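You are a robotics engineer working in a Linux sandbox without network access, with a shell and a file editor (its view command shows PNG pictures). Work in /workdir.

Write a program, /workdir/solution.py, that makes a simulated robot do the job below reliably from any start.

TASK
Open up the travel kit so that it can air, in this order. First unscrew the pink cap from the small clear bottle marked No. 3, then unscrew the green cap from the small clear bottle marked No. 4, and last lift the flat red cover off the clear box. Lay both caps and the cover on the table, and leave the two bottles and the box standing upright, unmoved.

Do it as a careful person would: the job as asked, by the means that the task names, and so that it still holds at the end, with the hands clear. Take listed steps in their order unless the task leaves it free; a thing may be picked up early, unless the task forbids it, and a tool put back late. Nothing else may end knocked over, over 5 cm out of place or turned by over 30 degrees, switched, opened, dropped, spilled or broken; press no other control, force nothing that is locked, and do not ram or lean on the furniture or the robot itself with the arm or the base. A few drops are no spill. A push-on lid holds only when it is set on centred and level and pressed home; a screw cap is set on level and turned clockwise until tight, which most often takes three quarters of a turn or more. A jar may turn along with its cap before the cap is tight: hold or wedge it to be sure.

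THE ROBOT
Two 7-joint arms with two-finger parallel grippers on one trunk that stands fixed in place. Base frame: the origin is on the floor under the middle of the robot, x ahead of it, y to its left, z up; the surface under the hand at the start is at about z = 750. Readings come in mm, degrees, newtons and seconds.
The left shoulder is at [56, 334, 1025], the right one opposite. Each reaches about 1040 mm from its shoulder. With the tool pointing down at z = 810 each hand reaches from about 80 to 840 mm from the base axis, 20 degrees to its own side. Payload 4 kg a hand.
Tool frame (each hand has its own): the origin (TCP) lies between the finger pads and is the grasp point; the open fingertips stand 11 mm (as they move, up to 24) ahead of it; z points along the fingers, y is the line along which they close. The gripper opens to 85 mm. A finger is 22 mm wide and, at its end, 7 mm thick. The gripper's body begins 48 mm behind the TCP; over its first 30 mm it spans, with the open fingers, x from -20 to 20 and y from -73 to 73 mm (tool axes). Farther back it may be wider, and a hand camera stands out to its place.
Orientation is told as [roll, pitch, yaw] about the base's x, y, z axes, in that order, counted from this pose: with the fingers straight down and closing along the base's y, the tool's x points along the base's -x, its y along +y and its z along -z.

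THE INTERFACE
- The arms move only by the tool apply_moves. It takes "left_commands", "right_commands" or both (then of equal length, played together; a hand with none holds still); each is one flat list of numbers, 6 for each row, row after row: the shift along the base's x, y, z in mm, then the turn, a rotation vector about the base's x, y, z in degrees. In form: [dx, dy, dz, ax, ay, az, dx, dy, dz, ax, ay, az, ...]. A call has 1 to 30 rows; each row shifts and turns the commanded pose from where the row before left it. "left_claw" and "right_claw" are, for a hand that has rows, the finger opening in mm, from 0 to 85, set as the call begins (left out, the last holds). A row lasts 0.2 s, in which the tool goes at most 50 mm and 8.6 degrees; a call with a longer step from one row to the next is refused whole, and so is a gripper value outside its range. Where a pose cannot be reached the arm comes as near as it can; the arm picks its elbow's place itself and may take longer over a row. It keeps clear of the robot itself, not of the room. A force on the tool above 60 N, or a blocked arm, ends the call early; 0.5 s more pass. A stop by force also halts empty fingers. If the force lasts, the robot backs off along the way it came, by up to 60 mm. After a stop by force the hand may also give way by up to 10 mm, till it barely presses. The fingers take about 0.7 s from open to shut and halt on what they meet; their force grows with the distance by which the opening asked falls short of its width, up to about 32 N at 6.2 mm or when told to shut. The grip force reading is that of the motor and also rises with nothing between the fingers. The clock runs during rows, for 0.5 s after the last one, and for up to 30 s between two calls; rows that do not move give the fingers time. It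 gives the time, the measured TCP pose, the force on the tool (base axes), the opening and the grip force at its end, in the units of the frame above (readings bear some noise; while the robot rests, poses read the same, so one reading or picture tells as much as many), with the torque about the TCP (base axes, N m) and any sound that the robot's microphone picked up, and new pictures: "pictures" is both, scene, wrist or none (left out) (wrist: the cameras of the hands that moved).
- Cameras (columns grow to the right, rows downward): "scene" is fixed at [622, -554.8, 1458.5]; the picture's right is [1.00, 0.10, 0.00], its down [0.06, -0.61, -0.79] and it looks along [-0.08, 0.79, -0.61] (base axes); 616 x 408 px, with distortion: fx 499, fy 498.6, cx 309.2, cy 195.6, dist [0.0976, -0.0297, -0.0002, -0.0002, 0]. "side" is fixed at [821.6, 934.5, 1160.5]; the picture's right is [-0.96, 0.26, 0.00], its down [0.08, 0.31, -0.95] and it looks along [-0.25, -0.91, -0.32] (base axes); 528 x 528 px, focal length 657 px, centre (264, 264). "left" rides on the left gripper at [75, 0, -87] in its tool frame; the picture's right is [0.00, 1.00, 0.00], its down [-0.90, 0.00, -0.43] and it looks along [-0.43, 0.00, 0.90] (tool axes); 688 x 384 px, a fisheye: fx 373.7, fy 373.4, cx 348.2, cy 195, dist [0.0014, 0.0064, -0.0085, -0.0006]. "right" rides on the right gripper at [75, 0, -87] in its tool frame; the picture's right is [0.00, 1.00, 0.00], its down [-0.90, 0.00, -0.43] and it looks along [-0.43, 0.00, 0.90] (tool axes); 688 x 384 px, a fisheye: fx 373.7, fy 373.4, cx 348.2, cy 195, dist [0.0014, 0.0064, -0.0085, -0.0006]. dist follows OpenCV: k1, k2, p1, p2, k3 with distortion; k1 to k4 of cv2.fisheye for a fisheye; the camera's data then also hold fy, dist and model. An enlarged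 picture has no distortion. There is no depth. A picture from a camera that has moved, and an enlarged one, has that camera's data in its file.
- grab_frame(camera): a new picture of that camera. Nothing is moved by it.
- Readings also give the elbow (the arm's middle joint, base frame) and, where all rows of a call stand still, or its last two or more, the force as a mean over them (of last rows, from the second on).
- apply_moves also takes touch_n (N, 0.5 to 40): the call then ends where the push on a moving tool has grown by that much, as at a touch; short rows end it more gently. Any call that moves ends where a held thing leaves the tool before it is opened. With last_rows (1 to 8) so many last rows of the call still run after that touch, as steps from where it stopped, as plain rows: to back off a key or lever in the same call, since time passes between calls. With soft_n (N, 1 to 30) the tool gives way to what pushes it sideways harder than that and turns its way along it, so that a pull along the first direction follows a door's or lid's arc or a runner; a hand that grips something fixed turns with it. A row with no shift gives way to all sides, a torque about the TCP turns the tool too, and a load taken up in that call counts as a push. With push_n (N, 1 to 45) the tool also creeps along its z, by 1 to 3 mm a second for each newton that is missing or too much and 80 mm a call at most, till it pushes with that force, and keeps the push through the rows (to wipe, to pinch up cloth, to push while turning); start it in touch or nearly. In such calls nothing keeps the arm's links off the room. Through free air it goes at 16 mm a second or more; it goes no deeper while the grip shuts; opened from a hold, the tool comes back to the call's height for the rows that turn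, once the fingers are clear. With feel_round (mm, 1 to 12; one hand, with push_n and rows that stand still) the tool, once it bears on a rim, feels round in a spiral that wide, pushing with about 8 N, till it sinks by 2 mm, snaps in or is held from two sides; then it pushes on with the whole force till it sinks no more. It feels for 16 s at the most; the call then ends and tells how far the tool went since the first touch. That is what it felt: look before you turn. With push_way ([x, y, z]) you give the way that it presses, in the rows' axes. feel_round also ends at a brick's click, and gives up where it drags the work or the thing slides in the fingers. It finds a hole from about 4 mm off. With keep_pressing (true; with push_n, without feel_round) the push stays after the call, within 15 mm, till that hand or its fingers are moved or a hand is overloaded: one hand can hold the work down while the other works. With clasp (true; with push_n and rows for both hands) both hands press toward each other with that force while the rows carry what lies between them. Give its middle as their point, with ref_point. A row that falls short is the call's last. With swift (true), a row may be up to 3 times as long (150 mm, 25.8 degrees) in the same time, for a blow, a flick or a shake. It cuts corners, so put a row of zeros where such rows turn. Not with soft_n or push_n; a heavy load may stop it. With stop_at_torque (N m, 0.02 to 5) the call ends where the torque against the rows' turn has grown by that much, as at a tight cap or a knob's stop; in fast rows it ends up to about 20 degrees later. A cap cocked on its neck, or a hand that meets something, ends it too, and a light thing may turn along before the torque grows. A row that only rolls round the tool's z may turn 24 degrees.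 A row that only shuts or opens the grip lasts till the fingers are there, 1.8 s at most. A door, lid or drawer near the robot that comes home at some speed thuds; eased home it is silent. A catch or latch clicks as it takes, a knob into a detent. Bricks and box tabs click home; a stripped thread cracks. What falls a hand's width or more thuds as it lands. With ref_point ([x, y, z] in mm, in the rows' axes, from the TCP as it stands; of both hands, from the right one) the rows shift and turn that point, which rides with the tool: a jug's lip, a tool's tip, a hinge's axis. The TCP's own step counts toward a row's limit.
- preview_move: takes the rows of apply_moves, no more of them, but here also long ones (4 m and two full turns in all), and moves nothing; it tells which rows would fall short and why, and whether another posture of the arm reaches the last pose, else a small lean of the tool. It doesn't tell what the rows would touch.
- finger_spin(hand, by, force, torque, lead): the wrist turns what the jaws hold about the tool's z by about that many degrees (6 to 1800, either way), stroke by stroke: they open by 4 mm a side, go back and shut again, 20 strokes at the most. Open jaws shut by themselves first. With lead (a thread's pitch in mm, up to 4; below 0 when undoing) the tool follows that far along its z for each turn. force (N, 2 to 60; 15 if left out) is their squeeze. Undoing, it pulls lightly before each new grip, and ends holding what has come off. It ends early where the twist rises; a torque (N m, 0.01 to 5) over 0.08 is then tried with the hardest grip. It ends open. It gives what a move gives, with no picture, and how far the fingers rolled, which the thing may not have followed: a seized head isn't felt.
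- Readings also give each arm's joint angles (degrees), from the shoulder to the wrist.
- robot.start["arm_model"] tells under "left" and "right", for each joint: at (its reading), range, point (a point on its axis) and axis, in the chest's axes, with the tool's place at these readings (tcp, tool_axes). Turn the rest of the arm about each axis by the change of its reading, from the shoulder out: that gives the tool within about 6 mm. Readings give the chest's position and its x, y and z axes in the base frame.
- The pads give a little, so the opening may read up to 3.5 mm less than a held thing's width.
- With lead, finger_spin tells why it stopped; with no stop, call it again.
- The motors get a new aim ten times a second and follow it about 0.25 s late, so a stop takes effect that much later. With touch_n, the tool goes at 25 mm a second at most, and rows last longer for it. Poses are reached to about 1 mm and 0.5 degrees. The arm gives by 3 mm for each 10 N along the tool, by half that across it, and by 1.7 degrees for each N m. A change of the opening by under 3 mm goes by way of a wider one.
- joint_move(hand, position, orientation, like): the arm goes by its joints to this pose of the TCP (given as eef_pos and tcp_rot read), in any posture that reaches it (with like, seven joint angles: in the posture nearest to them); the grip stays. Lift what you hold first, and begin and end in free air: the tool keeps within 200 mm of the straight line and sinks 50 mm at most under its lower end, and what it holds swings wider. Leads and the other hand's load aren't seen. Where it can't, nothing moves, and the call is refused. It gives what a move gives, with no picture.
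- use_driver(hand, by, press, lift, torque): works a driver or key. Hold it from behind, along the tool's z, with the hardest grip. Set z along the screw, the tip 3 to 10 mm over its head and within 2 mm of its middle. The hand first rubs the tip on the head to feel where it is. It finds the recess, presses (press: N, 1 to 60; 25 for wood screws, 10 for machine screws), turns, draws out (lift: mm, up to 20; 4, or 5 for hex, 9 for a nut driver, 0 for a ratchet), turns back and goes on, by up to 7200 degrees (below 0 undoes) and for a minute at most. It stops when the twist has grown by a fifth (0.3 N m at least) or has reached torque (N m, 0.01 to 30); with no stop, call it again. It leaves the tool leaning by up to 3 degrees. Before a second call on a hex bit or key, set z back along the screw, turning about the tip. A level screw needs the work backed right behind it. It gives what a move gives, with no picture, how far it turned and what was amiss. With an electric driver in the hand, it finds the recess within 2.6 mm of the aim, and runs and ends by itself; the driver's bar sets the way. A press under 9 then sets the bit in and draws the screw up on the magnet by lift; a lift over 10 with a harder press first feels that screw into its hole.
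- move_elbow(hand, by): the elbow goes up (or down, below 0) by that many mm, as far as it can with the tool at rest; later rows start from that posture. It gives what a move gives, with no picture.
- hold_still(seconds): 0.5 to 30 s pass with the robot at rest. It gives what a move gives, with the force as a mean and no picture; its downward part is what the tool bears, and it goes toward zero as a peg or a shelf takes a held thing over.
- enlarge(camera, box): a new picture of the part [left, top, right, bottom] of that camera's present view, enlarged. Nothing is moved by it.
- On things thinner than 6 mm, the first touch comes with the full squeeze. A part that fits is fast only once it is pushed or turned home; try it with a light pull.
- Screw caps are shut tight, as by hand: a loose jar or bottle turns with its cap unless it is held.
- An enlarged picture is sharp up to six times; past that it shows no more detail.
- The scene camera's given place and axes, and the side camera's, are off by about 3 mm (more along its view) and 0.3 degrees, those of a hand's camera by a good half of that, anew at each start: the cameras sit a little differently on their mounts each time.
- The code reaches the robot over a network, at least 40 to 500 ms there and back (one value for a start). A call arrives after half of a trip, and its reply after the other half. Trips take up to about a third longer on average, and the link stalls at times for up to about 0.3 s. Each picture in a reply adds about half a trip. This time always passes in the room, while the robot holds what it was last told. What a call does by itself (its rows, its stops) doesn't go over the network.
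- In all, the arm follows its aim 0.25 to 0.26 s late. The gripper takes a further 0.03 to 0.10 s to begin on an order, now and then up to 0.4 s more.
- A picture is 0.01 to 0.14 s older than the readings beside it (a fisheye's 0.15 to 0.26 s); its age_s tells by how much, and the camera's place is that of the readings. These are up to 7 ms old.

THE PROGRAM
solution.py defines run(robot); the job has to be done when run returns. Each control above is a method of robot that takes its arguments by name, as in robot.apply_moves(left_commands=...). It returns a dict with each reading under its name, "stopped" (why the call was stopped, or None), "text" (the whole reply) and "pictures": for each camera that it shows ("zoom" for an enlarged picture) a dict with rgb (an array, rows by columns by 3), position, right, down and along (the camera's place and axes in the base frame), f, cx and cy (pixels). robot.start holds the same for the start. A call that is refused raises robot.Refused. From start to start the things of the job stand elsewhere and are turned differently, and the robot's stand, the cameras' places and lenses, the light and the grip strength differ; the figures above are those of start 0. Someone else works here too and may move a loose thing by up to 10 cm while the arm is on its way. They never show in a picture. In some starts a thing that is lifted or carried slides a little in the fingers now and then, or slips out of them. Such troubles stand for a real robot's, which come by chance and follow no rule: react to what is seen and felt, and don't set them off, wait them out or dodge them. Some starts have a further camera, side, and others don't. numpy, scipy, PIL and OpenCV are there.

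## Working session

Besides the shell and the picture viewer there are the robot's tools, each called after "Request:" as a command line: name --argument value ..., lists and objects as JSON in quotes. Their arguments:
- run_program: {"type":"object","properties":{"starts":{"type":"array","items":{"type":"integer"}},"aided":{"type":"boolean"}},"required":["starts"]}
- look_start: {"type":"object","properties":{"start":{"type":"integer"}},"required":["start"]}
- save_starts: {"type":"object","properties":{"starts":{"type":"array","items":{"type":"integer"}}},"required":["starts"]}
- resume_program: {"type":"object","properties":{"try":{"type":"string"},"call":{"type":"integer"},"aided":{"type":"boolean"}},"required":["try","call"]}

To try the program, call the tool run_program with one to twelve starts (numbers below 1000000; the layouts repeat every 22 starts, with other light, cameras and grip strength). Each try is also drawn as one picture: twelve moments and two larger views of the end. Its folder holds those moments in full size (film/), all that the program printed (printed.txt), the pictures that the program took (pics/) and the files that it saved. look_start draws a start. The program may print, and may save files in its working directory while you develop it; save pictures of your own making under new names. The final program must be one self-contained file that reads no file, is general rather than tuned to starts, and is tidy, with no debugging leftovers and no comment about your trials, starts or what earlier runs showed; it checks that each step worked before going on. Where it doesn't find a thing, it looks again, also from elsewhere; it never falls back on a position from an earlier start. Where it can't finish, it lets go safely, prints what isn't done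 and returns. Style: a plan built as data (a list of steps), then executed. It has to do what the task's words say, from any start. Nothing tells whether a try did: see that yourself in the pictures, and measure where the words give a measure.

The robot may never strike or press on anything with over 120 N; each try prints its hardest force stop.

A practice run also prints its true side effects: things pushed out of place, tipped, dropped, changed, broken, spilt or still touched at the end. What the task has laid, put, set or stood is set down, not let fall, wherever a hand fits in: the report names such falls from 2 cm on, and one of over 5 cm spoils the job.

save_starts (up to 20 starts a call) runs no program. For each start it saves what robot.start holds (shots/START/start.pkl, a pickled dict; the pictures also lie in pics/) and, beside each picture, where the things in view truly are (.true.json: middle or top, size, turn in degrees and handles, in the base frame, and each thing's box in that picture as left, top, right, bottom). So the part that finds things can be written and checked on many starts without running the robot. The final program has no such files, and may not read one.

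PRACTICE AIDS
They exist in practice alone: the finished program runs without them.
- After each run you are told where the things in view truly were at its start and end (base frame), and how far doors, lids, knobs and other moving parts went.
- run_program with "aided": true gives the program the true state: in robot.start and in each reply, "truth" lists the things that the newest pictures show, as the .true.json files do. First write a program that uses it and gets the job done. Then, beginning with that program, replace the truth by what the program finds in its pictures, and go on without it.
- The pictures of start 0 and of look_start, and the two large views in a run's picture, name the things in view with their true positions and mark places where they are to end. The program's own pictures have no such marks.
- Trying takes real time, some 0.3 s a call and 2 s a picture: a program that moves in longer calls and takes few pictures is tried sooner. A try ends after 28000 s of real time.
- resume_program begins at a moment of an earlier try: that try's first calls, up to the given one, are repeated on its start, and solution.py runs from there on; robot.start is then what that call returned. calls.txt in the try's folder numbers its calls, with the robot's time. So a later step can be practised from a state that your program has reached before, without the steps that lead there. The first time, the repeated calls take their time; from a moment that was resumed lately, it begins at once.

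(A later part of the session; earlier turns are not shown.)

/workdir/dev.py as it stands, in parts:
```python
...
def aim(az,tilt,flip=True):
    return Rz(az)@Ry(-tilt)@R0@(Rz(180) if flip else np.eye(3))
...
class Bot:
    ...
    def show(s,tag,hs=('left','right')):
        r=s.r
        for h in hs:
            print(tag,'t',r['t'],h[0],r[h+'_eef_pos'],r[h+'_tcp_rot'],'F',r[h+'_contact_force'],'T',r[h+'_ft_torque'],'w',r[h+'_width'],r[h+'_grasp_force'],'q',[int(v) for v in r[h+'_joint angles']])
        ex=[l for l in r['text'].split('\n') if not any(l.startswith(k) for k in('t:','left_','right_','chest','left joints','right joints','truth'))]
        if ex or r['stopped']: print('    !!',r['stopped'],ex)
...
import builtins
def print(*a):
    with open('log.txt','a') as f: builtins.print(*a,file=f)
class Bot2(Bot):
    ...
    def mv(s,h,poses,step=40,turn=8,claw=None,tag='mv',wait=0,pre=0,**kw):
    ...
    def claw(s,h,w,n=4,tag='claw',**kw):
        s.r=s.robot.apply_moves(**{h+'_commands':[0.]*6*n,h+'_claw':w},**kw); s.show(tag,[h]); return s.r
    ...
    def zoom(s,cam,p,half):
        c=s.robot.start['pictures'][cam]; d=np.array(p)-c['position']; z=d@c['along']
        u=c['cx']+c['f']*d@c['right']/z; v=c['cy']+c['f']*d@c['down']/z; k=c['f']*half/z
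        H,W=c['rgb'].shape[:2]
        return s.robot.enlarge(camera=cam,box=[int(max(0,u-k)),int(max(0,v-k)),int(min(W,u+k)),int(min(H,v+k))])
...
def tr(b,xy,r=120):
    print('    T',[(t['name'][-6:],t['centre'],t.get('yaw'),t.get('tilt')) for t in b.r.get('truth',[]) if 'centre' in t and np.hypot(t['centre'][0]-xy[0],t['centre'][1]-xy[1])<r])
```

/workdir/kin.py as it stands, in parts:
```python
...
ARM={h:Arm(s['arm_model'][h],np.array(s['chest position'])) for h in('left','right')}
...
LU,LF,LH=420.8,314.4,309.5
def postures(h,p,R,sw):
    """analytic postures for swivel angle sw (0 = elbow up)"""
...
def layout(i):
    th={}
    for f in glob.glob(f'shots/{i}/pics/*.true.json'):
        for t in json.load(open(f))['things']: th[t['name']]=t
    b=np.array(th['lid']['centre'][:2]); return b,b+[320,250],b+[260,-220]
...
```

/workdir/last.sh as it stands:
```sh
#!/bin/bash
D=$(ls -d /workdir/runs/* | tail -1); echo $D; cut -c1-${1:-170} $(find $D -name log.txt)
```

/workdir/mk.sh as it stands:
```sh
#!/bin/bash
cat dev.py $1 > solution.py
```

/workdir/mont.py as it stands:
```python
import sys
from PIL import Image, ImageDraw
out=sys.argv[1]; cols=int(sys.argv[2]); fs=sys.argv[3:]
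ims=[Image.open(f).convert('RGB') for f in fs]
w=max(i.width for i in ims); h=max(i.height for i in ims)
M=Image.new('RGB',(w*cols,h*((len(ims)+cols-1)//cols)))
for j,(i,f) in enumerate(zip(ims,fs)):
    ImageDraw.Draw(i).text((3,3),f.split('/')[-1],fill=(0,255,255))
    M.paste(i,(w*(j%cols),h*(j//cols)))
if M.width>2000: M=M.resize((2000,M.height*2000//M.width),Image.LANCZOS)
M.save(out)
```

```bash
cd /workdir; ./last.sh 150 | sed 's/ q \[.*//' | grep -v -E "^(claw|mv)" | head -150
```

```text
/workdir/runs/008_start1
open85 t 23.6 r [777.9, 148.7, 835.4] [0.1, 60.1, -166.9] F [-0.3, -1.1, -0.1] T [0.01, 0.01, -0.02] w 38.0 0.1
    t 23.6 l [787.8, 159.5, 785.3] [-0.5, 70.0, 107.4] F [0.0, 0.4, 0.3] T [0.0, -0.01, 0.01] w 32.7 29.1
open80 t 25.1 r [778.0, 149.5, 835.0] [-0.2, 60.1, -172.1] F [-0.3, -0.8, 0.1] T [0.02, 0.0, 0.01] w 38.0 0.1
    t 25.1 l [787.8, 159.5, 785.3] [-0.5, 70.0, 107.4] F [-0.1, -0.7, 0.1] T [0.0, 0.05, 0.02] w 32.7 28.7
open75 t 26.6 r [777.4, 150.8, 835.1] [-0.3, 60.0, -177.2] F [0.2, -0.4, -0.2] T [-0.01, 0.01, -0.03] w 38.0 0.2
    t 26.6 l [787.8, 159.5, 785.3] [-0.5, 70.0, 107.4] F [-0.3, -0.4, -0.3] T [0.01, 0.02, 0.02] w 32.7 28.5
open70 t 28.1 r [777.7, 151.0, 835.1] [-0.2, 59.9, 177.7] F [0.6, 0.0, 0.9] T [0.01, 0.01, -0.02] w 38.0 0.0
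    t 28.1 l [787.8, 159.5, 785.3] [-0.5, 70.0, 107.4] F [0.3, 0.0, 0.0] T [0.02, 0.0, -0.03] w 32.7 28.7
open65 t 29.6 r [777.7, 152.1, 834.6] [0.3, 60.1, 173.4] F [0.1, 0.5, -0.6] T [0.01, 0.01, 0.03] w 38.0 0.1
    t 29.6 l [787.8, 159.5, 785.3] [-0.5, 70.0, 107.4] F [-1.0, -0.4, 0.3] T [-0.04, -0.01, 0.01] w 32.7 28.4
open60 t 31.2 r [778.4, 153.1, 834.5] [0.2, 60.1, 168.3] F [0.3, 1.7, -0.7] T [-0.01, 0.0, -0.01] w 38.0 0.2
    t 31.2 l [787.8, 159.5, 785.3] [-0.5, 70.0, 107.4] F [0.0, -0.5, 0.3] T [-0.01, 0.0, -0.02] w 32.7 28.5
open120 t 36.9 r [782.6, 141.7, 835.2] [0.2, 60.0, -132.0] F [0.6, -0.1, 0.5] T [0.01, -0.02, -0.02] w 38.0 0.1
    t 36.9 l [787.8, 159.4, 785.3] [-0.5, 70.0, 107.4] F [-0.3, 0.3, -0.9] T [0.02, 0.02, 0.01] w 32.7 28.6
open125 t 38.4 r [782.6, 140.7, 835.4] [0.4, 60.0, -126.7] F [-0.6, 0.3, -0.4] T [0.0, 0.02, 0.01] w 38.0 0.0
    t 38.4 l [787.9, 159.4, 785.3] [-0.5, 70.0, 107.4] F [-0.3, -0.3, 0.7] T [-0.01, -0.01, 0.01] w 32.7 28.0
open130 t 39.9 r [783.2, 140.6, 834.7] [0.5, 60.0, -121.6] F [0.4, 0.2, 0.2] T [-0.01, 0.04, -0.02] w 38.0 0.0
    t 39.9 l [787.8, 159.5, 785.3] [-0.5, 70.0, 107.4] F [0.3, -0.1, 0.3] T [-0.02, 0.02, 0.02] w 32.7 28.8
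open135 t 41.4 r [784.7, 140.3, 835.3] [-0.2, 59.9, -117.3] F [-0.2, -0.1, -0.2] T [0.0, 0.0, 0.03] w 38.0 0.0
    t 41.4 l [787.8, 159.5, 785.3] [-0.5, 70.0, 107.4] F [0.6, 0.0, 0.2] T [0.02, -0.03, -0.02] w 32.7 28.5
open140 t 43.0 r [785.4, 139.5, 834.7] [-0.1, 59.9, -112.0] F [-0.7, 0.1, -0.3] T [0.02, -0.02, 0.01] w 38.0 0.0
    t 43.0 l [787.9, 159.5, 785.3] [-0.5, 70.0, 107.4] F [-0.4, 0.8, -0.4] T [-0.03, 0.0, 0.05] w 32.7 28.6
open145 t 44.5 r [786.1, 139.5, 834.6] [0.1, 60.0, -106.7] F [0.9, -0.1, -0.5] T [0.02, 0.01, 0.0] w 38.0 0.1
    t 44.5 l [787.8, 159.5, 785.3] [-0.5, 70.0, 107.4] F [-0.4, 0.0, -0.5] T [0.0, -0.01, -0.04] w 32.7 28.7
turn0 t 51.2 r [781.9, 141.1, 835.2] [0.5, 60.0, -131.6] F [-0.4, 0.4, -0.7] T [0.01, -0.04, 0.01] w 26.2 29.0
    T [('bottle', [791.0, 150.0, 790.0], -89.0, 0), ('le cap', [791.0, 150.0, 824.0], -50.0, 0)]
pull t 52.9 r [782.2, 141.1, 838.1] [0.7, 60.0, -131.4] F [0.8, 0.3, -4.3] T [-0.05, -0.04, -0.01] w 26.2 29.3
    T [('bottle', [791.0, 150.0, 793.0], -89.0, 0), ('le cap', [791.0, 150.0, 827.0], -50.0, 0)]
turn1 t 63.0 r [782.8, 142.3, 835.7] [0.2, 60.1, -132.0] F [-1.5, -0.3, 0.7] T [0.0, 0.0, -0.05] w 26.1 29.0
    T [('bottle', [791.0, 151.0, 790.0], -89.0, 0), ('le cap', [791.0, 151.0, 824.0], -10.0, 0)]
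pull t 64.8 r [782.8, 141.7, 838.0] [0.4, 60.1, -131.9] F [-0.5, 0.5, -4.0] T [-0.06, -0.05, -0.06] w 26.1 28.9
    T [('bottle', [791.0, 150.0, 792.0], -89.0, 0), ('le cap', [791.0, 150.0, 826.0], -10.0, 0)]
turn2 t 73.4 r [782.3, 140.7, 835.5] [-0.2, 60.1, -132.2] F [-1.1, 0.8, -0.3] T [-0.08, 0.05, -0.03] w 25.9 28.7
    T [('bottle', [791.0, 150.0, 790.0], -89.0, 0), ('le cap', [791.0, 150.0, 825.0], 30.0, 0)]
pull t 75.2 r [782.2, 141.1, 837.9] [0.1, 60.0, -132.0] F [-0.2, 0.2, -4.7] T [-0.08, 0.03, -0.02] w 25.9 28.4
    T [('bottle', [791.0, 150.0, 793.0], -89.0, 0), ('le cap', [791.0, 150.0, 827.0], 30.0, 0)]
turn3 t 83.8 r [781.8, 141.1, 835.9] [0.3, 60.1, -131.8] F [0.1, -0.8, -0.2] T [-0.05, 0.0, -0.04] w 26.2 29.2
    T [('bottle', [791.0, 151.0, 790.0], -89.0, 0), ('le cap', [791.0, 151.0, 825.0], 69.0, 0)]
pull t 85.5 r [781.7, 141.8, 838.1] [0.6, 60.0, -131.6] F [0.8, -0.9, -4.4] T [-0.11, -0.05, -0.06] w 26.2 28.9
    T [('bottle', [791.0, 151.0, 792.0], -89.0, 0), ('le cap', [790.0, 151.0, 827.0], 69.0, 0)]
turn4 t 93.1 r [782.1, 141.1, 836.6] [0.3, 60.0, -132.0] F [-1.1, -0.7, -0.6] T [-0.04, 0.02, 0.0] w 26.5 28.5
    T [('bottle', [791.0, 150.0, 790.0], -89.0, 0), ('le cap', [791.0, 151.0, 825.0], 109.0, 0)]
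pull t 94.8 r [782.0, 140.7, 838.9] [0.3, 59.9, -131.9] F [-0.4, -0.4, -3.6] T [-0.05, 0.0, -0.01] w 26.5 29.1
    T [('bottle', [791.0, 150.0, 792.0], -89.0, 0), ('le cap', [791.0, 150.0, 827.0], 109.0, 0)]
turn5 t 103.0 r [781.8, 141.3, 835.7] [0.3, 60.1, -131.9] F [0.4, 0.4, -0.2] T [-0.09, 0.05, -0.03] w 25.6 28.3
    T [('bottle', [790.0, 150.0, 790.0], -89.0, 0), ('le cap', [790.0, 150.0, 826.0], 149.0, 1)]
pull t 104.7 r [782.2, 141.3, 838.5] [0.5, 60.0, -131.8] F [0.6, 0.6, -4.6] T [-0.12, 0.01, 0.04] w 25.6 28.4
    T [('bottle', [791.0, 150.0, 793.0], -89.0, 1), ('le cap', [790.0, 150.0, 828.0], 149.0, 1)]
turn6 t 113.0 r [781.7, 141.6, 836.5] [0.5, 59.9, -131.8] F [0.8, -0.7, 1.3] T [0.0, -0.01, -0.03] w 26.4 28.7
    T [('bottle', [790.0, 151.0, 790.0], -89.0, 0), ('le cap', [790.0, 151.0, 826.0], -172.0, 0)]
pull t 114.7 r [781.6, 141.6, 838.7] [0.6, 60.1, -131.4] F [1.6, -0.2, -3.5] T [-0.1, -0.05, -0.05] w 26.4 28.7
    T [('bottle', [790.0, 151.0, 792.0], -89.0, 1), ('le cap', [790.0, 151.0, 828.0], -171.0, 1)]
turn7 t 122.7 r [781.7, 141.0, 836.6] [0.4, 59.9, -131.5] F [0.5, -1.0, -0.1] T [0.0, 0.0, -0.03] w 26.0 28.6
    T [('bottle', [790.0, 150.0, 790.0], -89.0, 0), ('le cap', [790.0, 151.0, 826.0], -131.0, 0)]
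pull t 124.4 r [781.9, 141.1, 839.1] [0.6, 59.9, -131.4] F [0.5, 0.4, -3.7] T [-0.07, 0.0, 0.0] w 26.0 29.6
    T [('bottle', [791.0, 150.0, 792.0], -89.0, 1), ('le cap', [790.0, 151.0, 829.0], -131.0, 0)]
turn8 t 132.3 r [781.8, 140.8, 836.4] [0.4, 59.9, -131.9] F [-1.1, 0.6, 0.3] T [-0.03, 0.03, 0.0] w 26.3 28.8
    T [('bottle', [791.0, 150.0, 790.0], -89.0, 0), ('le cap', [790.0, 150.0, 827.0], -92.0, 0)]
pull t 134.1 r [782.2, 141.6, 839.0] [0.5, 59.8, -131.8] F [-0.1, -0.3, -3.3] T [-0.06, -0.04, 0.01] w 26.3 28.5
    T [('bottle', [791.0, 151.0, 792.0], -89.0, 1), ('le cap', [791.0, 151.0, 829.0], -92.0, 0)]
turn9 t 141.9 r [782.2, 141.1, 836.6] [-0.3, 60.0, -132.1] F [0.4, 0.2, -0.9] T [-0.01, 0.0, 0.03] w 25.9 28.8
    T [('bottle', [791.0, 150.0, 790.0], -89.0, 0), ('le cap', [791.0, 150.0, 827.0], -52.0, 0)]
pull t 143.6 r [781.5, 140.2, 841.0] [-0.2, 60.0, -132.1] F [-0.2, -0.1, 0.7] T [0.02, -0.02, -0.02] w 25.9 28.3
    T [('bottle', [790.0, 151.0, 790.0], -89.0, 0), ('le cap', [790.0, 150.0, 831.0], -52.0, 0)]
lift t 147.3 r [781.5, 141.4, 869.3] [-0.2, 60.0, -132.1] F [0.1, 0.0, -0.2] T [0.0, 0.0, -0.04] w 25.9 28.1
    T [('bottle', [790.0, 151.0, 790.0], -89.0, 0), ('le cap', [790.0, 151.0, 860.0], -52.0, 0)]
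    T [('bottle', [790.0, 151.0, 790.0], -89.0, 0), ('le cap', [746.0, 102.0, 777.0], -52.0, 0)]
    !! stopped in row 19 (right hand): the force on the tool changed by as much as was asked; the commanded pose now lies on the row's line, as far al
    off by 6.5 0.1
    T [('bottle', [790.0, 151.0, 790.0], -89.0, 0), ('le cap', [746.0, 102.0, 762.0], -52.0, 0)]
    T [('bottle', [791.0, 151.0, 790.0], -89.0, 0), ('le cap', [746.0, 102.0, 761.0], -52.0, 0)]
```

```bash
cd /workdir; cat > t4.py <<'E'
from kin import *
# trunk pole and cabinet by triangulation
def ray(c,u,v):
    K=np.array([[c['f'],0,c['cx']],[0,c['fy'],c['cy']],[0,0,1]]); n=cv2.undistortPoints(np.array([[[u,v]]],float),K,np.array(c['dist']))[0,0]
    return c['along']+n[0]*c['right']+n[1]*c['down']
def cam(i): return pickle.load(open(f'shots/{i}/start.pkl','rb'))['pictures']['scene']
def bp(c,u,v,z): d=ray(c,u,v); return (c['position']+d*(z-c['position'][2])/d[2]).round()
c=cam(21); print('pole foot',bp(c,233,1322-1224,740),'shelf',bp(c,117,1418-1224,740),bp(c,372,1330-1224,740),bp(c,357,1285-1224,740))
print('table',bp(c,424,1362-1224,750),bp(c,0,1508-1224,750), layout(21))
def tri(obs):
    A=0;B=0
    for i,u,v in obs:
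        c=cam(i); d=ray(c,u,v); d/=np.linalg.norm(d); o=c['position']-np.r_[layout(i)[0],0]; M=np.eye(3)-np.outer(d,d); A=A+M;B=B+M@o
    return np.linalg.solve(A,B).round()
print('cabinet far-left corner rel box',tri([(0,374,73),(9,416,1222-1224),(14,1685-1232,79),(18,447,872-816),(10,1152-616,1287-1224)]))
for i in (1,3,5,6,12,17,0):
    b=layout(i)[0]
    for pitch in(25,30,35):
      for h in('left','right'):
        R=aim(0,90-pitch); p=np.r_[b[0]-52,b[1],766]-13*R[:,2]; out=[]
        for sw in range(-60,61,30):
            for q,E,W in postures(h,p,R,sw):
                if np.all(q>ARM[h].lo+2) and np.all(q<ARM[h].hi-2): out.append((sw,q.round().astype(int).tolist()))
        print(i,b,pitch,h,(p-LH*R[:,2]).round(),[o[0] for o in out],out[len(out)//2][1] if out else None)
E
python3 t4.py
```

```text
(no output)
```

```bash
cd /workdir; cat log.txt; rm log.txt; sed -i 's/^def print(\*a):/def print(*a):\n    if __name__=="dev": return builtins.print(*a)/' dev.py
```

```text
pole foot [-64.   3. 740.] shelf [ 200. -451.  740.] [192. 444. 740.] [-57. 521. 740.]
table [411. 513. 750.] [ 371. -749.  750.] (array([520., -90.]), array([840., 160.]), array([ 780., -310.]))
cabinet far-left corner rel box [ 169. 1854.  359.]
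1 [470. -99.] 25 left [126. -99. 902.] [-60, -60, -30, -30, 0, 0, 30, 30, 60, 60] [81, 64, 0, 106, -86, -64, 12]
1 [470. -99.] 25 right [126. -99. 902.] [-30, -30, 0, 0, 30, 30, 60, 60] [97, 74, 28, 140, 125, 49, 134]
1 [470. -99.] 30 left [139. -99. 927.] [-60, -60, -30, -30, 0, 0, 30, 30, 60, 60] [80, 60, 0, 107, -87, -59, 15]
1 [470. -99.] 30 right [139. -99. 927.] [-30, -30, 0, 0, 30, 30, 60, 60] [95, 69, 30, 141, 132, 46, 134]
1 [470. -99.] 35 left [154. -99. 951.] [-60, -60, -30, -30, 0, 0, 30, 30, 60, 60] [78, 57, 0, 107, -89, -53, 19]
1 [470. -99.] 35 right [154. -99. 951.] [-30, 0, 0, 30, 30, 60] [92, 65, 32, 142, 140, 42, 135]
3 [470.  -8.] 25 left [126.  -8. 902.] [-60, -60, -30, -30, 0, 30] [102, 69, 30, 123, -79, -38, -14]
3 [470.  -8.] 25 right [126.  -8. 902.] [-30, 0, 0, 30, 30, 60, 60] [102, 69, 30, 125, 105, 39, 161]
3 [470.  -8.] 30 left [139.  -8. 927.] [-60, -60, -30, -30, 0, 30] [101, 65, 32, 123, -75, -32, -13]
3 [470.  -8.] 30 right [139.  -8. 927.] [-30, 0, 30, 30, 60, 60] [100, 65, 32, 126, -70, -33, -18]
3 [470.  -8.] 35 left [154.  -8. 951.] [-60, -60, -30, -30, 0, 30, 30, 60, 60] [74, 55, 0, 124, -75, -55, 1]
3 [470.  -8.] 35 right [154.  -8. 951.] [-60, -60, -30, -30, 0, 30, 30, 60, 60] [74, 55, 0, 127, -73, -56, -2]
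5 [470.  13.] 25 left [126.  13. 902.] [-60, -60, -30, -30, 0, 0, 30] [101, 69, 30, 126, -74, -39, -20]
5 [470.  13.] 25 right [126.  13. 902.] [-30, 0, 30, 30, 60, 60] [102, 69, 30, 122, -80, -37, -12]
5 [470.  13.] 30 left [139.  13. 927.] [-60, -60, -30, -30, 0, 0, 30] [100, 65, 32, 127, -69, -34, -20]
5 [470.  13.] 30 right [139.  13. 927.] [-30, 0, 30, 30, 60, 60] [101, 65, 32, 123, -77, -32, -11]
5 [470.  13.] 35 left [154.  13. 951.] [-60, -60, -30, -30, 0, 30, 30, 60, 60] [74, 55, 0, 128, -72, -56, -3]
5 [470.  13.] 35 right [154.  13. 951.] [-60, -60, -30, -30, 0, 30, 30, 60, 60] [75, 55, 0, 123, -76, -55, 2]
6 [470. 113.] 25 left [126. 113. 902.] [-60, -60, -30, -30, 0, 0, 30, 30] [73, 70, 0, 142, 117, 78, 148]
6 [470. 113.] 25 right [126. 113. 902.] [-60, -60, -30, -30, 0, 0, 30, 30, 60, 60] [82, 64, 0, 103, -88, -64, 14]
6 [470. 113.] 30 left [139. 113. 927.] [] None
6 [470. 113.] 30 right [139. 113. 927.] [-60, -60, -30, -30, 0, 0, 30, 30, 60, 60] [80, 61, 0, 104, -89, -59, 18]
6 [470. 113.] 35 left [154. 113. 951.] [] None
6 [470. 113.] 35 right [154. 113. 951.] [-60, -60, -30, -30, 0, 0, 30, 30, 60, 60] [78, 58, 0, 104, -91, -53, 22]
12 [570.  19.] 25 left [226.  19. 902.] [-60, -60, -30, -30, 0, 30, 30, 60, 60] [62, 63, 0, 121, -60, -67, -4]
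12 [570.  19.] 25 right [226.  19. 902.] [-60, -60, -30, -30, 0, 30, 30, 60, 60] [65, 63, 0, 115, -66, -64, 2]
12 [570.  19.] 30 left [239.  19. 927.] [-60, -60, -30, -30, 0, 30, 30, 60, 60] [60, 59, 0, 121, -60, -60, 0]
12 [570.  19.] 30 right [239.  19. 927.] [-60, -60, -30, -30, 0, 30, 30, 60, 60] [63, 59, 0, 115, -66, -58, 6]
12 [570.  19.] 35 left [254.  19. 951.] [-60, -60, -30, -30, 0, 30, 30, 60, 60] [58, 55, 0, 121, -60, -53, 4]
12 [570.  19.] 35 right [254.  19. 951.] [-60, -60, -30, -30, 0, 0, 30, 30, 60, 60] [61, 56, 0, 115, -67, -51, 11]
17 [ 520. -129.] 25 left [ 176. -129.  902.] [-60, -60, -30, -30, 0, 0, 30, 30, 60, 60] [76, 65, 0, 98, -84, -62, 19]
17 [ 520. -129.] 25 right [ 176. -129.  902.] [-30, -30, 0, 0, 30, 30, 60, 60] [83, 75, 27, 142, 136, 60, 132]
17 [ 520. -129.] 30 left [ 189. -129.  927.] [-60, -60, -30, -30, 0, 0, 30, 30, 60, 60] [74, 62, 0, 99, -86, -57, 23]
17 [ 520. -129.] 30 right [ 189. -129.  927.] [-30, 0, 0, 30, 30, 60, 60] [81, 70, 30, 142, 144, 56, 133]
17 [ 520. -129.] 35 left [ 204. -129.  951.] [-60, -60, -30, -30, 0, 0, 30, 30, 60, 60] [73, 59, 0, 99, -90, -51, 28]
17 [ 520. -129.] 35 right [ 204. -129.  951.] [-60, -60, -30, 0, 0, 30, 30, 60] [54, 58, 0, 142, -46, -68, -18]
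0 [520. 142.] 25 left [176. 142. 902.] [] None
0 [520. 142.] 25 right [176. 142. 902.] [-60, -60, -30, -30, 0, 0, 30, 30, 60, 60] [76, 65, 0, 95, -86, -62, 21]
0 [520. 142.] 30 left [189. 142. 927.] [] None
0 [520. 142.] 30 right [189. 142. 927.] [-60, -60, -30, -30, 0, 0, 30, 30, 60, 60] [75, 62, 0, 96, -88, -57, 25]
0 [520. 142.] 35 left [204. 142. 951.] [] None
0 [520. 142.] 35 right [204. 142. 951.] [-60, -60, -30, -30, 0, 0, 30, 30, 60, 60] [73, 60, 0, 96, -91, -52, 30]
```

```bash
cd /workdir; cat > e7.py <<'E'
def run(robot):
    b=Bot2(robot); xy=[470,-99]; X,Y=xy
    R=aim(0,60)
    H=lambda back,dz=0: (np.array([X-50,Y,766+dz])-(13+back)*R[:,2],R)
    b.mv('right',[([520,-330,1020],aim(100,0))])
    b.mv('left',[([480,150,1020],aim(-60,0)),([480,120,1020],aim(0,0))])
    b.mv('left',[H(90,100),H(90)],pictures='wrist')
    b.mv('left',[H(45)],step=15,pictures='wrist')
    b.mv('left',[H(0)],step=8,touch_n=3,pictures='wrist'); tr(b,xy)
    b.claw('left',0,pictures='both'); tr(b,xy)
    b.mv('right',[([520,-330,1020],aim(50,0)),([X-35,Y-43,930],aim(0,0))],claw=30)
    b.mv('right',[([X-35,Y-43,846],None)],step=15,pictures='both')
    b.mv('right',[([X-35,Y-43,830],None)],step=1,touch_n=2)
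    p=b.cmd['right'][0]
    b.mv('right',[(p+[0,0,1],None)])
    b.claw('right',0); tr(b,xy)
    b.zoom('scene',[X-40,Y,830],130)
    for k in range(1,14):
        b.mv('right',[(p+[0,0,1+k*1.5],None)],wait=3,tag='pull'); b.show('  ',['left']); tr(b,xy)
    b.zoom('scene',[X-40,Y,830],130)
    b.mv('right',[(p+[0,0,30],None)],step=5); tr(b,xy)
    b.mv('right',[(p+[40,-130,30],None)],step=20,pictures='both'); tr(b,xy,200)
    b.mv('right',[(p+[40,-130,-40],None)],step=20); tr(b,xy,200)
    b.mv('right',[(p+[40,-130,-60],None)],step=1,touch_n=2); tr(b,xy,200)
    b.claw('right',30); tr(b,xy,200)
    b.mv('right',[(p+[40,-130,80],None)],step=20)
    b.claw('left',85)
    b.mv('left',[H(90)],step=15,pictures='both'); tr(b,xy,200)
E
./mk.sh e7.py
```

```text
(no output)
```

Request:
run_program --starts '[1]' --aided true

```text
start 1: the program ran to its end; ended at 65 s after 34 calls; force stops 0; side effects: none; picture: runs/009_start1/film.png
truly, at the start (base frame, mm): travel bottle middle [790.0, 151.0, 790.0], turned -90.0 degrees; travel bottle middle [730.0, -319.0, 790.0], turned -90.0 degrees; travel box middle [470.0, -99.0, 780.0], turned 0.0 degrees; lid middle [470.0, -99.0, 809.0], turned 0.0 degrees; travel bottle cap middle [790.0, 151.0, 823.0], turned -90.0 degrees; travel bottle cap middle [730.0, -319.0, 823.0], turned -90.0 degrees
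truly, at the end (base frame, mm): travel bottle middle [790.0, 151.0, 790.0], turned -90.0 degrees; travel bottle middle [730.0, -319.0, 790.0], turned -90.0 degrees; travel box middle [470.0, -99.0, 780.0], turned 0.0 degrees; lid middle [511.0, -230.0, 768.0], turned 0.0 degrees; travel bottle cap middle [730.0, -319.0, 823.0], turned -90.0 degrees; microfibre cloth middle [743.0, -592.0, 753.0], its own corners [[654.0, -510.0, 753.0], [660.0, -676.0, 753.0], [827.0, -672.0, 753.0], [821.0, -506.0, 753.0]], 100% lying open
```

```bash
cd /workdir; ./last.sh 170 | awk 'NR<14{print;next}{sub(/ q \[.*/,"");print}'; D=$(ls -d runs/* | tail -1); python3 mont.py m0.png 3 $(ls $D/pics/*.png | grep -v 000_)
```

```text
/workdir/runs/009_start1
mv t 2.9 r [520.2, -330.1, 1020.1] [-0.2, 0.2, -80.3] F [0.4, 0.3, 0.3] T [0.03, -0.03, 0.0] w 85.2 0.1 q [-26, 27, -41, 82, 18, 76, 84]
mv t 8.4 l [479.5, 119.7, 1019.4] [0.1, -0.2, -180.0] F [-0.1, 0.6, 0.8] T [-0.02, 0.0, -0.01] w 84.8 0.1 q [31, 23, 7, 82, -3, 75, -23]
mv t 13.6 l [328.4, -100.5, 817.1] [-0.1, 60.1, 179.8] F [0.1, 0.7, 0.6] T [-0.05, -0.01, -0.05] w 84.8 0.0 q [92, 53, 3, 109, 79, 58, -160]
mv t 15.3 l [368.5, -99.9, 795.8] [-0.1, 59.9, 179.8] F [0.2, 0.4, -0.2] T [0.0, -0.01, 0.0] w 84.8 0.0 q [88, 56, 6, 108, 84, 54, -162]
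mv t 17.9 l [407.0, -99.2, 772.9] [-0.1, 59.9, 179.8] F [-0.8, 0.8, 0.9] T [-0.01, 0.0, -0.02] w 84.8 0.0 q [85, 60, 8, 107, 90, 51, -165]
    T [('el box', [470.0, -99.0, 780.0], 0.0, 0), ('lid', [470.0, -99.0, 809.0], 0.0, 0)]
claw t 19.6 l [407.0, -99.1, 773.0] [-0.1, 59.9, 179.8] F [0.2, 0.4, 0.4] T [0.0, 0.01, 0.06] w 77.1 28.6 q [84, 60, 8, 107, 90, 51, -165]
    T [('el box', [470.0, -99.0, 780.0], 0.0, 0), ('lid', [470.0, -99.0, 809.0], 0.0, 0)]
mv t 23.5 r [435.3, -141.7, 928.7] [0.0, 0.1, -179.9] F [0.1, -1.5, 0.3] T [0.0, -0.03, 0.0] w 30.0 0.1 q [11, 24, -21, 101, 10, 56, -36]
mv t 25.4 r [435.7, -140.7, 845.8] [-0.1, 0.1, -179.9] F [0.4, 0.3, 0.4] T [0.02, -0.02, 0.0] w 30.0 0.0 q [13, 31, -18, 107, 13, 42, -39]
mv t 28.6 r [435.7, -141.9, 837.4] [-0.1, 0.2, -179.9] F [-0.6, 0.1, 0.1] T [-0.01, -0.01, 0.0] w 30.0 0.2 q [13, 32, -17, 108, 14, 41, -39]
    !! stopped in row 12 (right hand): the force on the tool changed by as much as was asked; the commanded pose now lies on the row's line, as far along as the tool got 
    off by 7.4 0.2
mv t 29.6 r [434.7, -141.2, 838.5] [-0.1, 0.2, -179.8] F [0.3, -0.5, -0.2] T [0.01, -0.02, -0.01] w 30.0 0.1
claw t 31.6 r [434.9, -141.5, 838.5] [-0.1, 0.2, -179.9] F [1.1, -1.0, -0.4] T [-0.03, 0.0, 0.0] w 11.8 29.4
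    T [('el box', [470.0, -99.0, 780.0], 0.0, 0), ('lid', [470.0, -99.0, 809.0], 0.0, 0)]
pull t 33.4 r [434.9, -141.7, 838.9] [0.0, 0.2, -179.9] F [0.7, -0.6, -1.1] T [-0.08, 0.02, -0.03] w 11.8 28.8
   t 33.4 l [406.9, -99.0, 773.3] [0.1, 59.9, 180.0] F [0.3, -0.3, 1.2] T [-0.02, 0.02, 0.0] w 77.1 28.6
    T [('el box', [470.0, -99.0, 781.0], 0.0, 0), ('lid', [470.0, -99.0, 810.0], 0.0, 0)]
pull t 34.8 r [434.9, -141.8, 839.6] [0.1, 0.2, -179.9] F [0.3, -0.3, -3.1] T [-0.07, -0.09, -0.07] w 11.8 28.6
   t 34.8 l [407.1, -99.3, 774.2] [0.3, 60.0, -179.9] F [0.3, 0.8, 1.5] T [-0.08, 0.04, 0.04] w 77.1 28.5
    T [('el box', [470.0, -99.0, 781.0], 0.0, 0), ('lid', [470.0, -99.0, 811.0], 0.0, 0)]
pull t 36.3 r [435.0, -142.1, 842.2] [-0.1, 0.2, -179.9] F [-1.0, -0.2, -0.6] T [0.01, -0.01, -0.03] w 11.8 28.8
    !! None ['heard: pop']
   t 36.3 l [407.0, -98.9, 773.0] [-0.1, 59.8, 179.7] F [-0.4, 1.4, 0.9] T [0.01, 0.05, 0.07] w 77.1 28.2
    !! None ['heard: pop']
    T [('el box', [470.0, -99.0, 780.0], 0.0, 0), ('lid', [470.0, -99.0, 813.0], 0.0, 0)]
pull t 37.8 r [435.1, -142.0, 843.3] [-0.1, 0.2, -179.9] F [-0.3, -0.3, 0.0] T [-0.01, 0.03, 0.02] w 11.8 28.9
   t 37.8 l [407.1, -98.9, 773.0] [-0.1, 59.8, 179.8] F [-0.3, 0.3, 0.4] T [0.02, 0.07, 0.0] w 77.1 28.9
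    T [('el box', [470.0, -99.0, 780.0], 0.0, 0), ('lid', [470.0, -99.0, 814.0], 0.0, 0)]
pull t 39.3 r [435.7, -142.1, 845.3] [-0.1, 0.2, -179.8] F [0.4, 0.1, -0.5] T [0.04, 0.02, 0.0] w 11.8 29.0
   t 39.3 l [407.4, -99.1, 773.0] [-0.1, 59.9, 179.8] F [0.3, 0.0, -0.1] T [0.02, 0.05, -0.02] w 77.1 28.3
    T [('el box', [470.0, -99.0, 780.0], 0.0, 0), ('lid', [471.0, -99.0, 816.0], 0.0, 0)]
pull t 40.8 r [435.4, -142.1, 846.4] [-0.1, 0.2, -179.9] F [-0.3, 0.9, -0.2] T [0.01, 0.03, -0.01] w 11.8 29.0
   t 40.8 l [407.3, -99.0, 773.0] [-0.1, 59.9, 179.8] F [0.7, -1.5, -0.7] T [-0.02, 0.0, 0.0] w 77.1 28.3
    T [('el box', [470.0, -99.0, 780.0], 0.0, 0), ('lid', [471.0, -99.0, 817.0], 0.0, 0)]
pull t 42.3 r [435.2, -142.3, 847.4] [-0.1, 0.2, -179.8] F [-0.6, 1.2, -1.0] T [-0.02, 0.04, 0.01] w 11.8 28.9
   t 42.3 l [407.3, -99.0, 773.0] [-0.1, 59.9, 179.7] F [0.9, -0.4, 0.9] T [-0.04, 0.04, 0.01] w 77.1 28.7
    T [('el box', [470.0, -99.0, 780.0], 0.0, 0), ('lid', [470.0, -99.0, 818.0], 0.0, 0)]
pull t 43.7 r [435.5, -142.4, 850.4] [-0.1, 0.2, -179.9] F [-0.4, 0.8, 0.4] T [0.0, 0.02, 0.0] w 11.8 28.7
   t 43.7 l [407.2, -98.9, 773.0] [-0.1, 59.9, 179.8] F [0.2, 0.0, -0.3] T [0.0, 0.01, 0.04] w 77.1 28.5
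    T [('el box', [470.0, -99.0, 780.0], 0.0, 0), ('lid', [470.0, -100.0, 821.0], 0.0, 0)]
pull t 45.2 r [435.6, -142.3, 851.1] [-0.1, 0.2, -179.9] F [-0.7, 0.1, -0.6] T [0.01, -0.01, 0.01] w 11.8 28.7
   t 45.2 l [407.2, -99.0, 773.0] [-0.1, 59.9, 179.8] F [-0.7, -0.4, 0.0] T [-0.03, 0.03, 0.01] w 77.1 28.1
    T [('el box', [470.0, -99.0, 780.0], 0.0, 0), ('lid', [470.0, -100.0, 822.0], 0.0, 0)]
pull t 46.7 r [435.5, -141.6, 853.3] [-0.1, 0.2, -179.9] F [-0.7, -1.0, -1.0] T [-0.07, 0.03, -0.01] w 11.8 29.1
   t 46.7 l [407.2, -99.0, 773.0] [-0.1, 59.9, 179.7] F [0.2, -0.4, -0.2] T [-0.01, 0.01, -0.01] w 77.1 29.2
    T [('el box', [470.0, -99.0, 780.0], 0.0, 0), ('lid', [471.0, -99.0, 824.0], 0.0, 0)]
pull t 48.2 r [435.4, -141.8, 854.2] [-0.1, 0.2, -179.9] F [-0.8, -0.1, -0.3] T [-0.01, 0.02, 0.0] w 11.8 29.1
   t 48.2 l [407.2, -99.0, 773.0] [-0.1, 59.9, 179.8] F [0.2, 0.1, 0.5] T [-0.01, -0.01, 0.01] w 77.1 28.1
    T [('el box', [470.0, -99.0, 780.0], 0.0, 0), ('lid', [470.0, -99.0, 825.0], 0.0, 0)]
pull t 49.7 r [435.1, -142.0, 856.3] [-0.1, 0.2, -179.9] F [0.1, 0.1, -0.3] T [0.0, -0.01, 0.0] w 11.8 28.9
   t 49.7 l [407.2, -99.0, 773.0] [-0.1, 59.9, 179.8] F [1.3, 0.4, 0.6] T [0.04, -0.02, 0.01] w 77.1 28.7
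    T [('el box', [470.0, -99.0, 780.0], 0.0, 0), ('lid', [470.0, -99.0, 827.0], 0.0, 0)]
pull t 51.2 r [435.3, -141.9, 857.1] [-0.1, 0.2, -179.9] F [-0.6, 0.4, -0.2] T [-0.05, 0.03, -0.01] w 11.8 29.0
   t 51.2 l [407.2, -99.0, 773.0] [-0.1, 59.9, 179.8] F [0.4, -0.2, 0.7] T [-0.06, 0.0, 0.05] w 77.1 28.2
    T [('el box', [470.0, -99.0, 780.0], 0.0, 0), ('lid', [470.0, -99.0, 828.0], 0.0, 0)]
mv t 52.5 r [435.6, -142.2, 867.3] [-0.1, 0.2, -179.9] F [0.0, 0.0, 0.1] T [0.03, 0.0, 0.02] w 11.8 29.0
    T [('el box', [470.0, -99.0, 780.0], 0.0, 0), ('lid', [471.0, -99.0, 838.0], 0.0, 0)]
mv t 54.6 r [474.4, -271.7, 866.6] [-0.2, 0.2, -179.9] F [0.9, 0.2, 0.1] T [-0.01, 0.03, 0.02] w 11.8 29.1
    T [('el box', [470.0, -99.0, 780.0], 0.0, 0), ('lid', [509.0, -229.0, 837.0], 0.0, 0)]
mv t 56.3 r [475.7, -273.3, 797.7] [-0.1, 0.2, -179.9] F [0.2, 0.1, -0.7] T [-0.07, 0.04, 0.02] w 11.8 28.4
    T [('el box', [470.0, -99.0, 780.0], 0.0, 0), ('lid', [511.0, -230.0, 769.0], 0.0, 0)]
mv t 57.5 r [475.9, -272.7, 797.4] [-0.1, 0.2, -179.9] F [-1.4, -1.3, 1.0] T [-0.01, 0.07, -0.03] w 11.8 28.4
    !! stopped in row 3 (right hand): the force on the tool changed by as much as was asked; the commanded pose now lies on the row's line, as far along as the tool got [
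    off by 20.0 0.0
    T [('el box', [470.0, -99.0, 780.0], 0.0, 0), ('lid', [511.0, -230.0, 768.0], 0.0, 0)]
claw t 59.2 r [475.0, -272.3, 797.5] [-0.1, 0.2, -179.8] F [0.9, -0.3, 0.3] T [-0.04, 0.0, 0.01] w 30.1 0.2
    T [('el box', [470.0, -99.0, 780.0], 0.0, 0), ('lid', [511.0, -230.0, 768.0], 0.0, 0)]
mv t 61.3 r [476.3, -271.3, 917.1] [-0.1, 0.2, -179.9] F [-0.4, 0.4, 0.1] T [-0.04, -0.02, -0.02] w 30.1 0.1
claw t 63.0 l [407.2, -99.0, 773.0] [-0.1, 59.9, 179.8] F [-0.1, -0.3, 0.6] T [0.01, -0.01, -0.04] w 85.2 0.1
mv t 65.1 l [329.7, -99.5, 817.7] [0.0, 59.9, 179.8] F [0.4, 0.9, 0.0] T [0.02, 0.02, -0.02] w 85.2 0.1
    T [('el box', [470.0, -99.0, 780.0], 0.0, 0), ('lid', [511.0, -230.0, 768.0], 0.0, 0)]
```

View /workdir/m0.png

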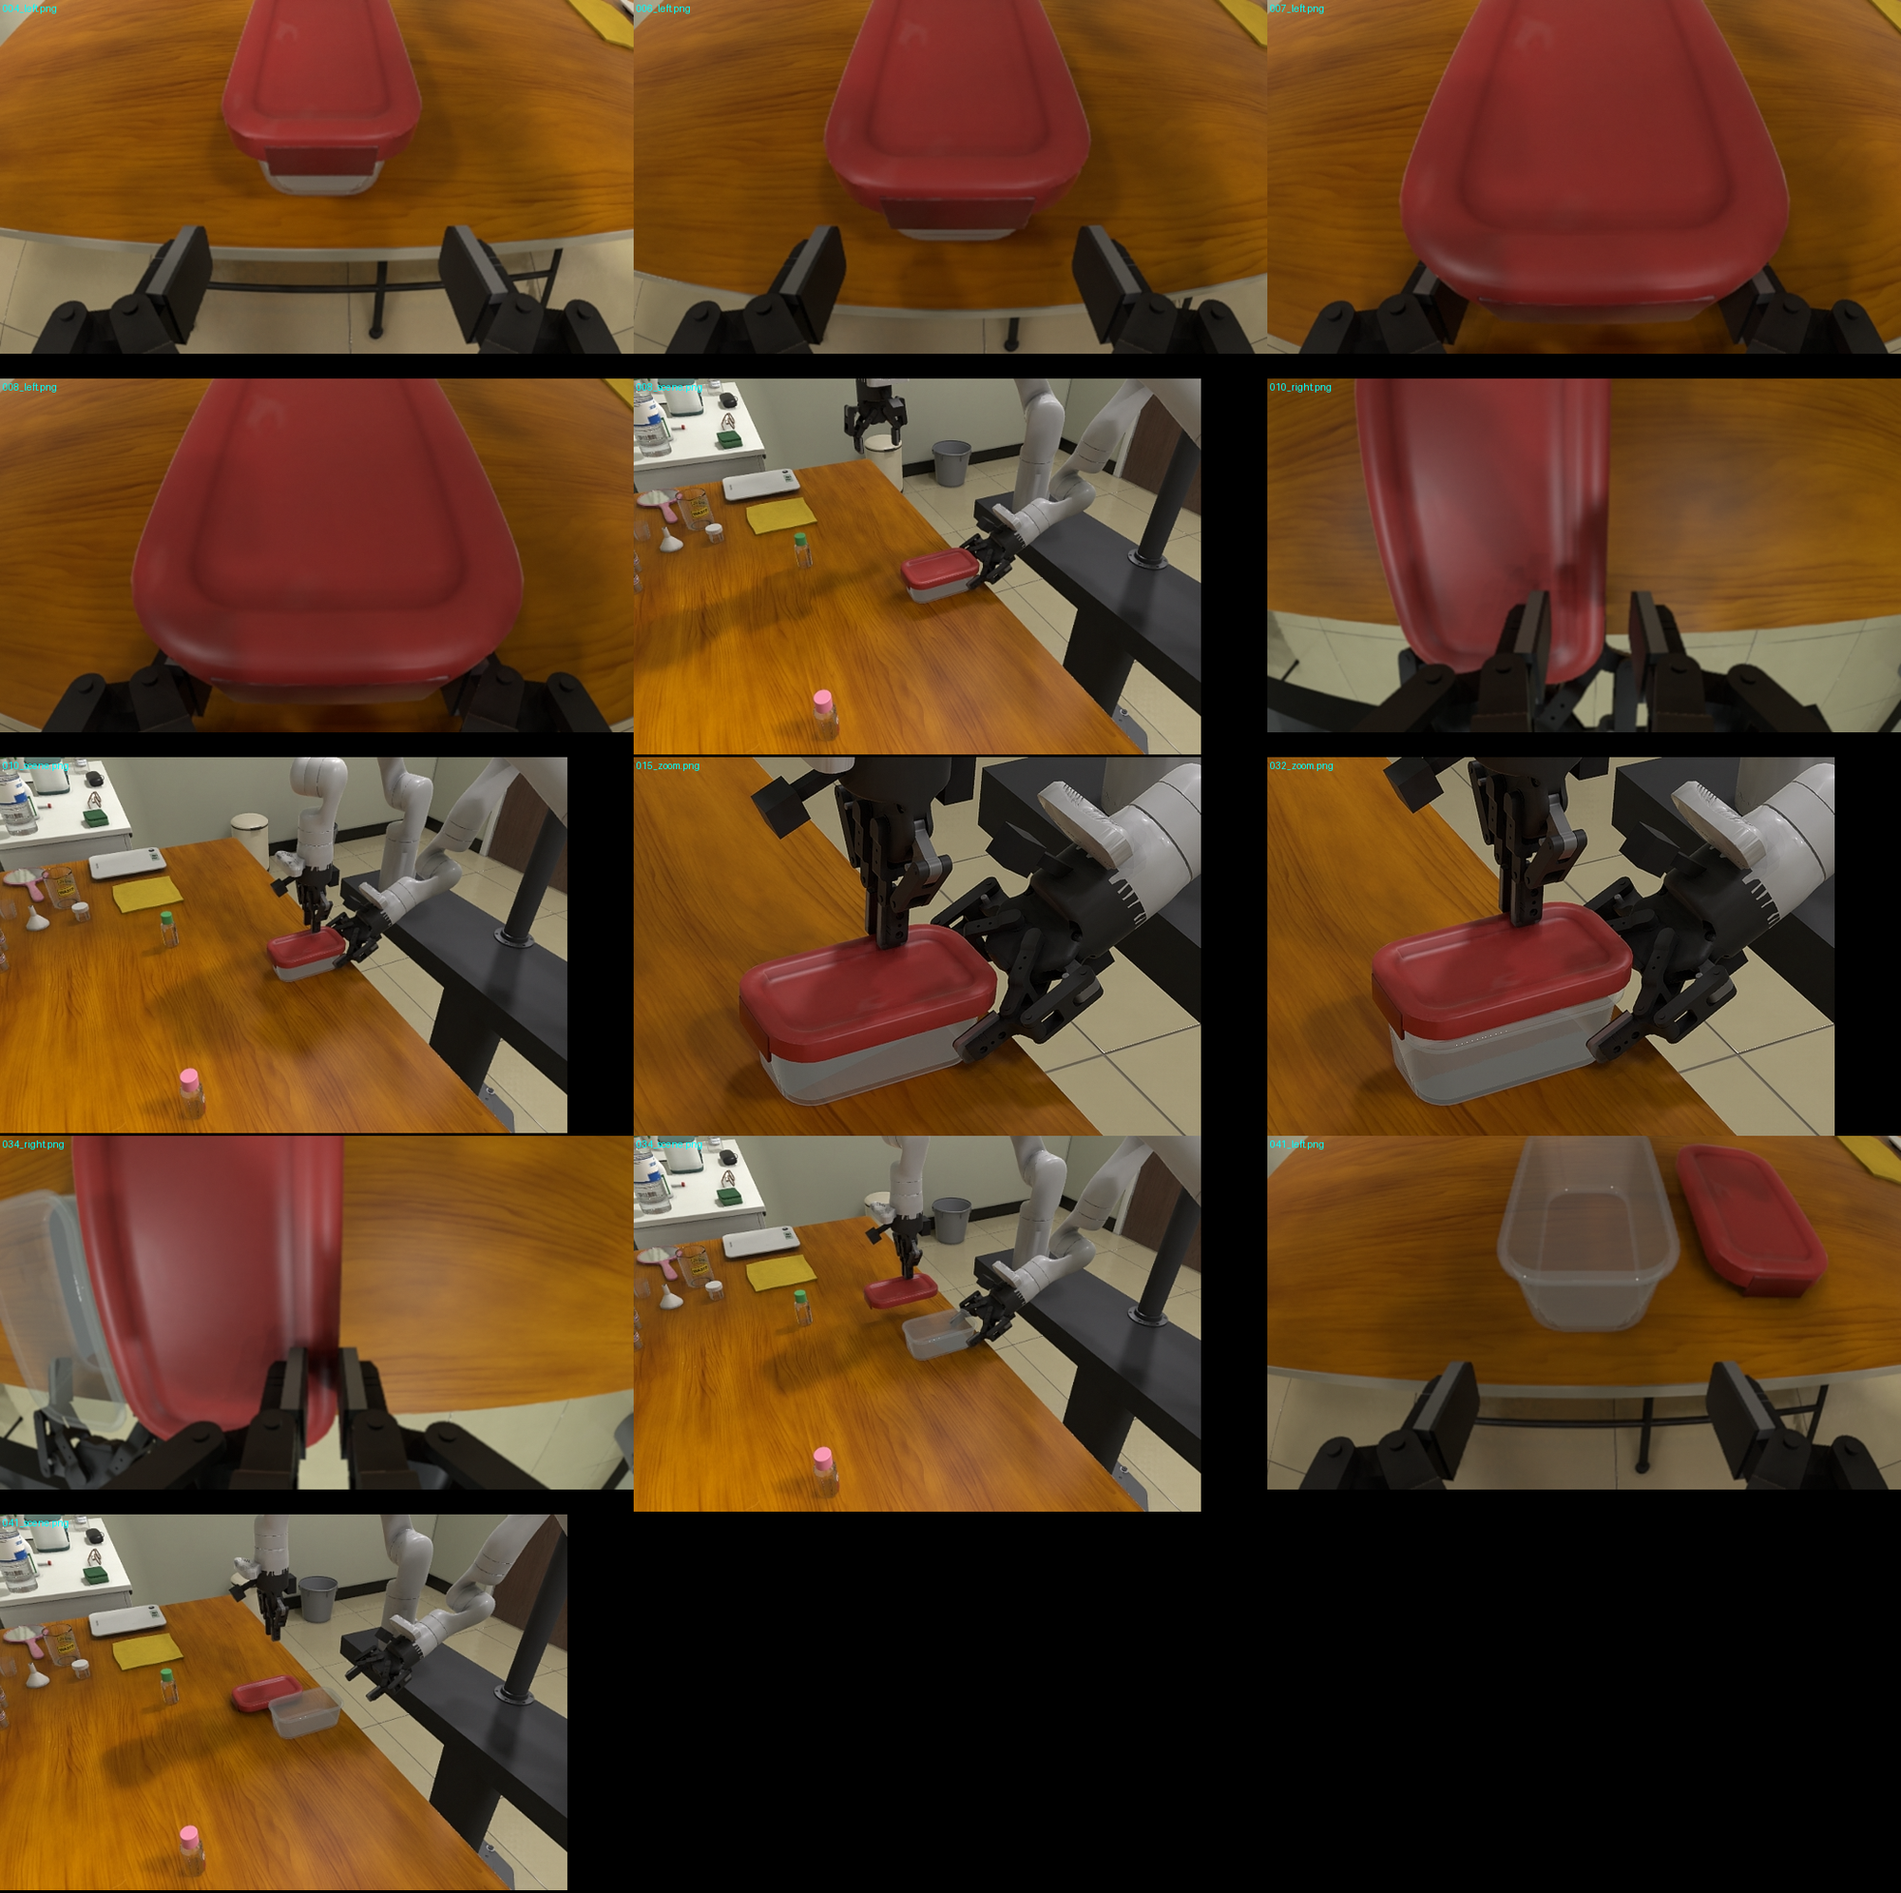

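```bash
cd /workdir; cat > t5.py <<'E'
import numpy as np,cv2,pickle
from kin import layout
import matplotlib
E
python3 t5.py 2>&1 | tail -1; cat > t5.py <<'E'
import numpy as np,cv2,pickle
from kin import layout
def project(c,P):
    d=np.asarray(P,float)-c['position']; x,y,z=d@c['right'],d@c['down'],d@c['along']
    k=c.get('dist'); r=np.hypot(x,y)+1e-9
    if c.get('model')=='fisheye':
        t=np.arctan2(r,z); s=t*(1+k[0]*t**2+k[1]*t**4+k[2]*t**6+k[3]*t**8)/r
    else:
        s=1/z
        if k is not None: q=(r/z)**2; s=s*(1+k[0]*q+k[1]*q*q)
    return np.stack([c['cx']+c['f']*x*s,c['cy']+c.get('fy',c['f'])*y*s],-1)
S={k:[] for k in('pink','green','lid','table')}
tiles={k:[] for k in S}
for i in range(40):
    s=pickle.load(open(f'shots/{i}/start.pkl','rb')); b,pk,gr=layout(i)
    for n,c in s['pictures'].items():
        hsv=cv2.cvtColor(c['rgb'].astype(np.float32)/255,cv2.COLOR_RGB2HSV); H,W=hsv.shape[:2]
        for k,p in(('pink',[*pk,826]),('green',[*gr,826]),('lid',[*b,815]),('table',[b[0]+170,b[1]+40,750])):
            u,v=project(c,p).round().astype(int)
            if 16<u<W-16 and 16<v<H-16:
                m=np.median(c['rgb'][v-2:v+3,u-2:u+3].reshape(-1,3),0)
                h=cv2.cvtColor((m/255).astype(np.float32)[None,None],cv2.COLOR_RGB2HSV)[0,0]
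                if h[1]>0.2 and h[2]>0.2: S[k].append([(h[0]+90)%360-90,h[1],h[2]]); tiles[k].append(c['rgb'][v-16:v+16,u-16:u+16])
for k in S: print(k,len(S[k])); print(np.percentile(np.array(S[k]),[0,2,10,50,90,98,100],axis=0).T.round(2))
rows=[]
for k in('pink','green','lid'):
    t=tiles[k][:120]; t+=[np.zeros((32,32,3),np.uint8)]*(120-len(t))
    rows+=[np.hstack(t[j:j+30]) for j in range(0,120,30)]
cv2.imwrite('m0.png',cv2.resize(np.vstack(rows)[...,::-1],None,fx=1.7,fy=1.7,interpolation=cv2.INTER_NEAREST))
E
python3 t5.py
```

```text
ModuleNotFoundError: No module named 'matplotlib'
pink 98
[[-23.84 -19.76 -15.94  -9.51  -3.33   4.29  10.34]
 [  0.29   0.32   0.36   0.43   0.5    0.53   0.58]
 [  0.24   0.4    0.55   0.77   0.93   1.     1.  ]]
green 128
[[ 68.85  94.74 106.6  117.53 123.93 125.82 128.11]
 [  0.34   0.41   0.44   0.48   0.54   0.57   0.64]
 [  0.24   0.28   0.33   0.47   0.64   0.73   0.79]]
lid 144
[[ 0.    1.03  2.97  4.83  7.11  8.86 18.11]
 [ 0.38  0.46  0.54  0.67  0.72  0.75  0.77]
 [ 0.36  0.37  0.43  0.53  0.64  0.72  0.74]]
table 136
[[26.13 28.7  30.47 33.24 35.59 37.28 41.05]
 [ 0.54  0.68  0.77  0.92  0.98  0.99  1.  ]
 [ 0.28  0.38  0.4   0.48  0.6   0.68  0.73]]
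```

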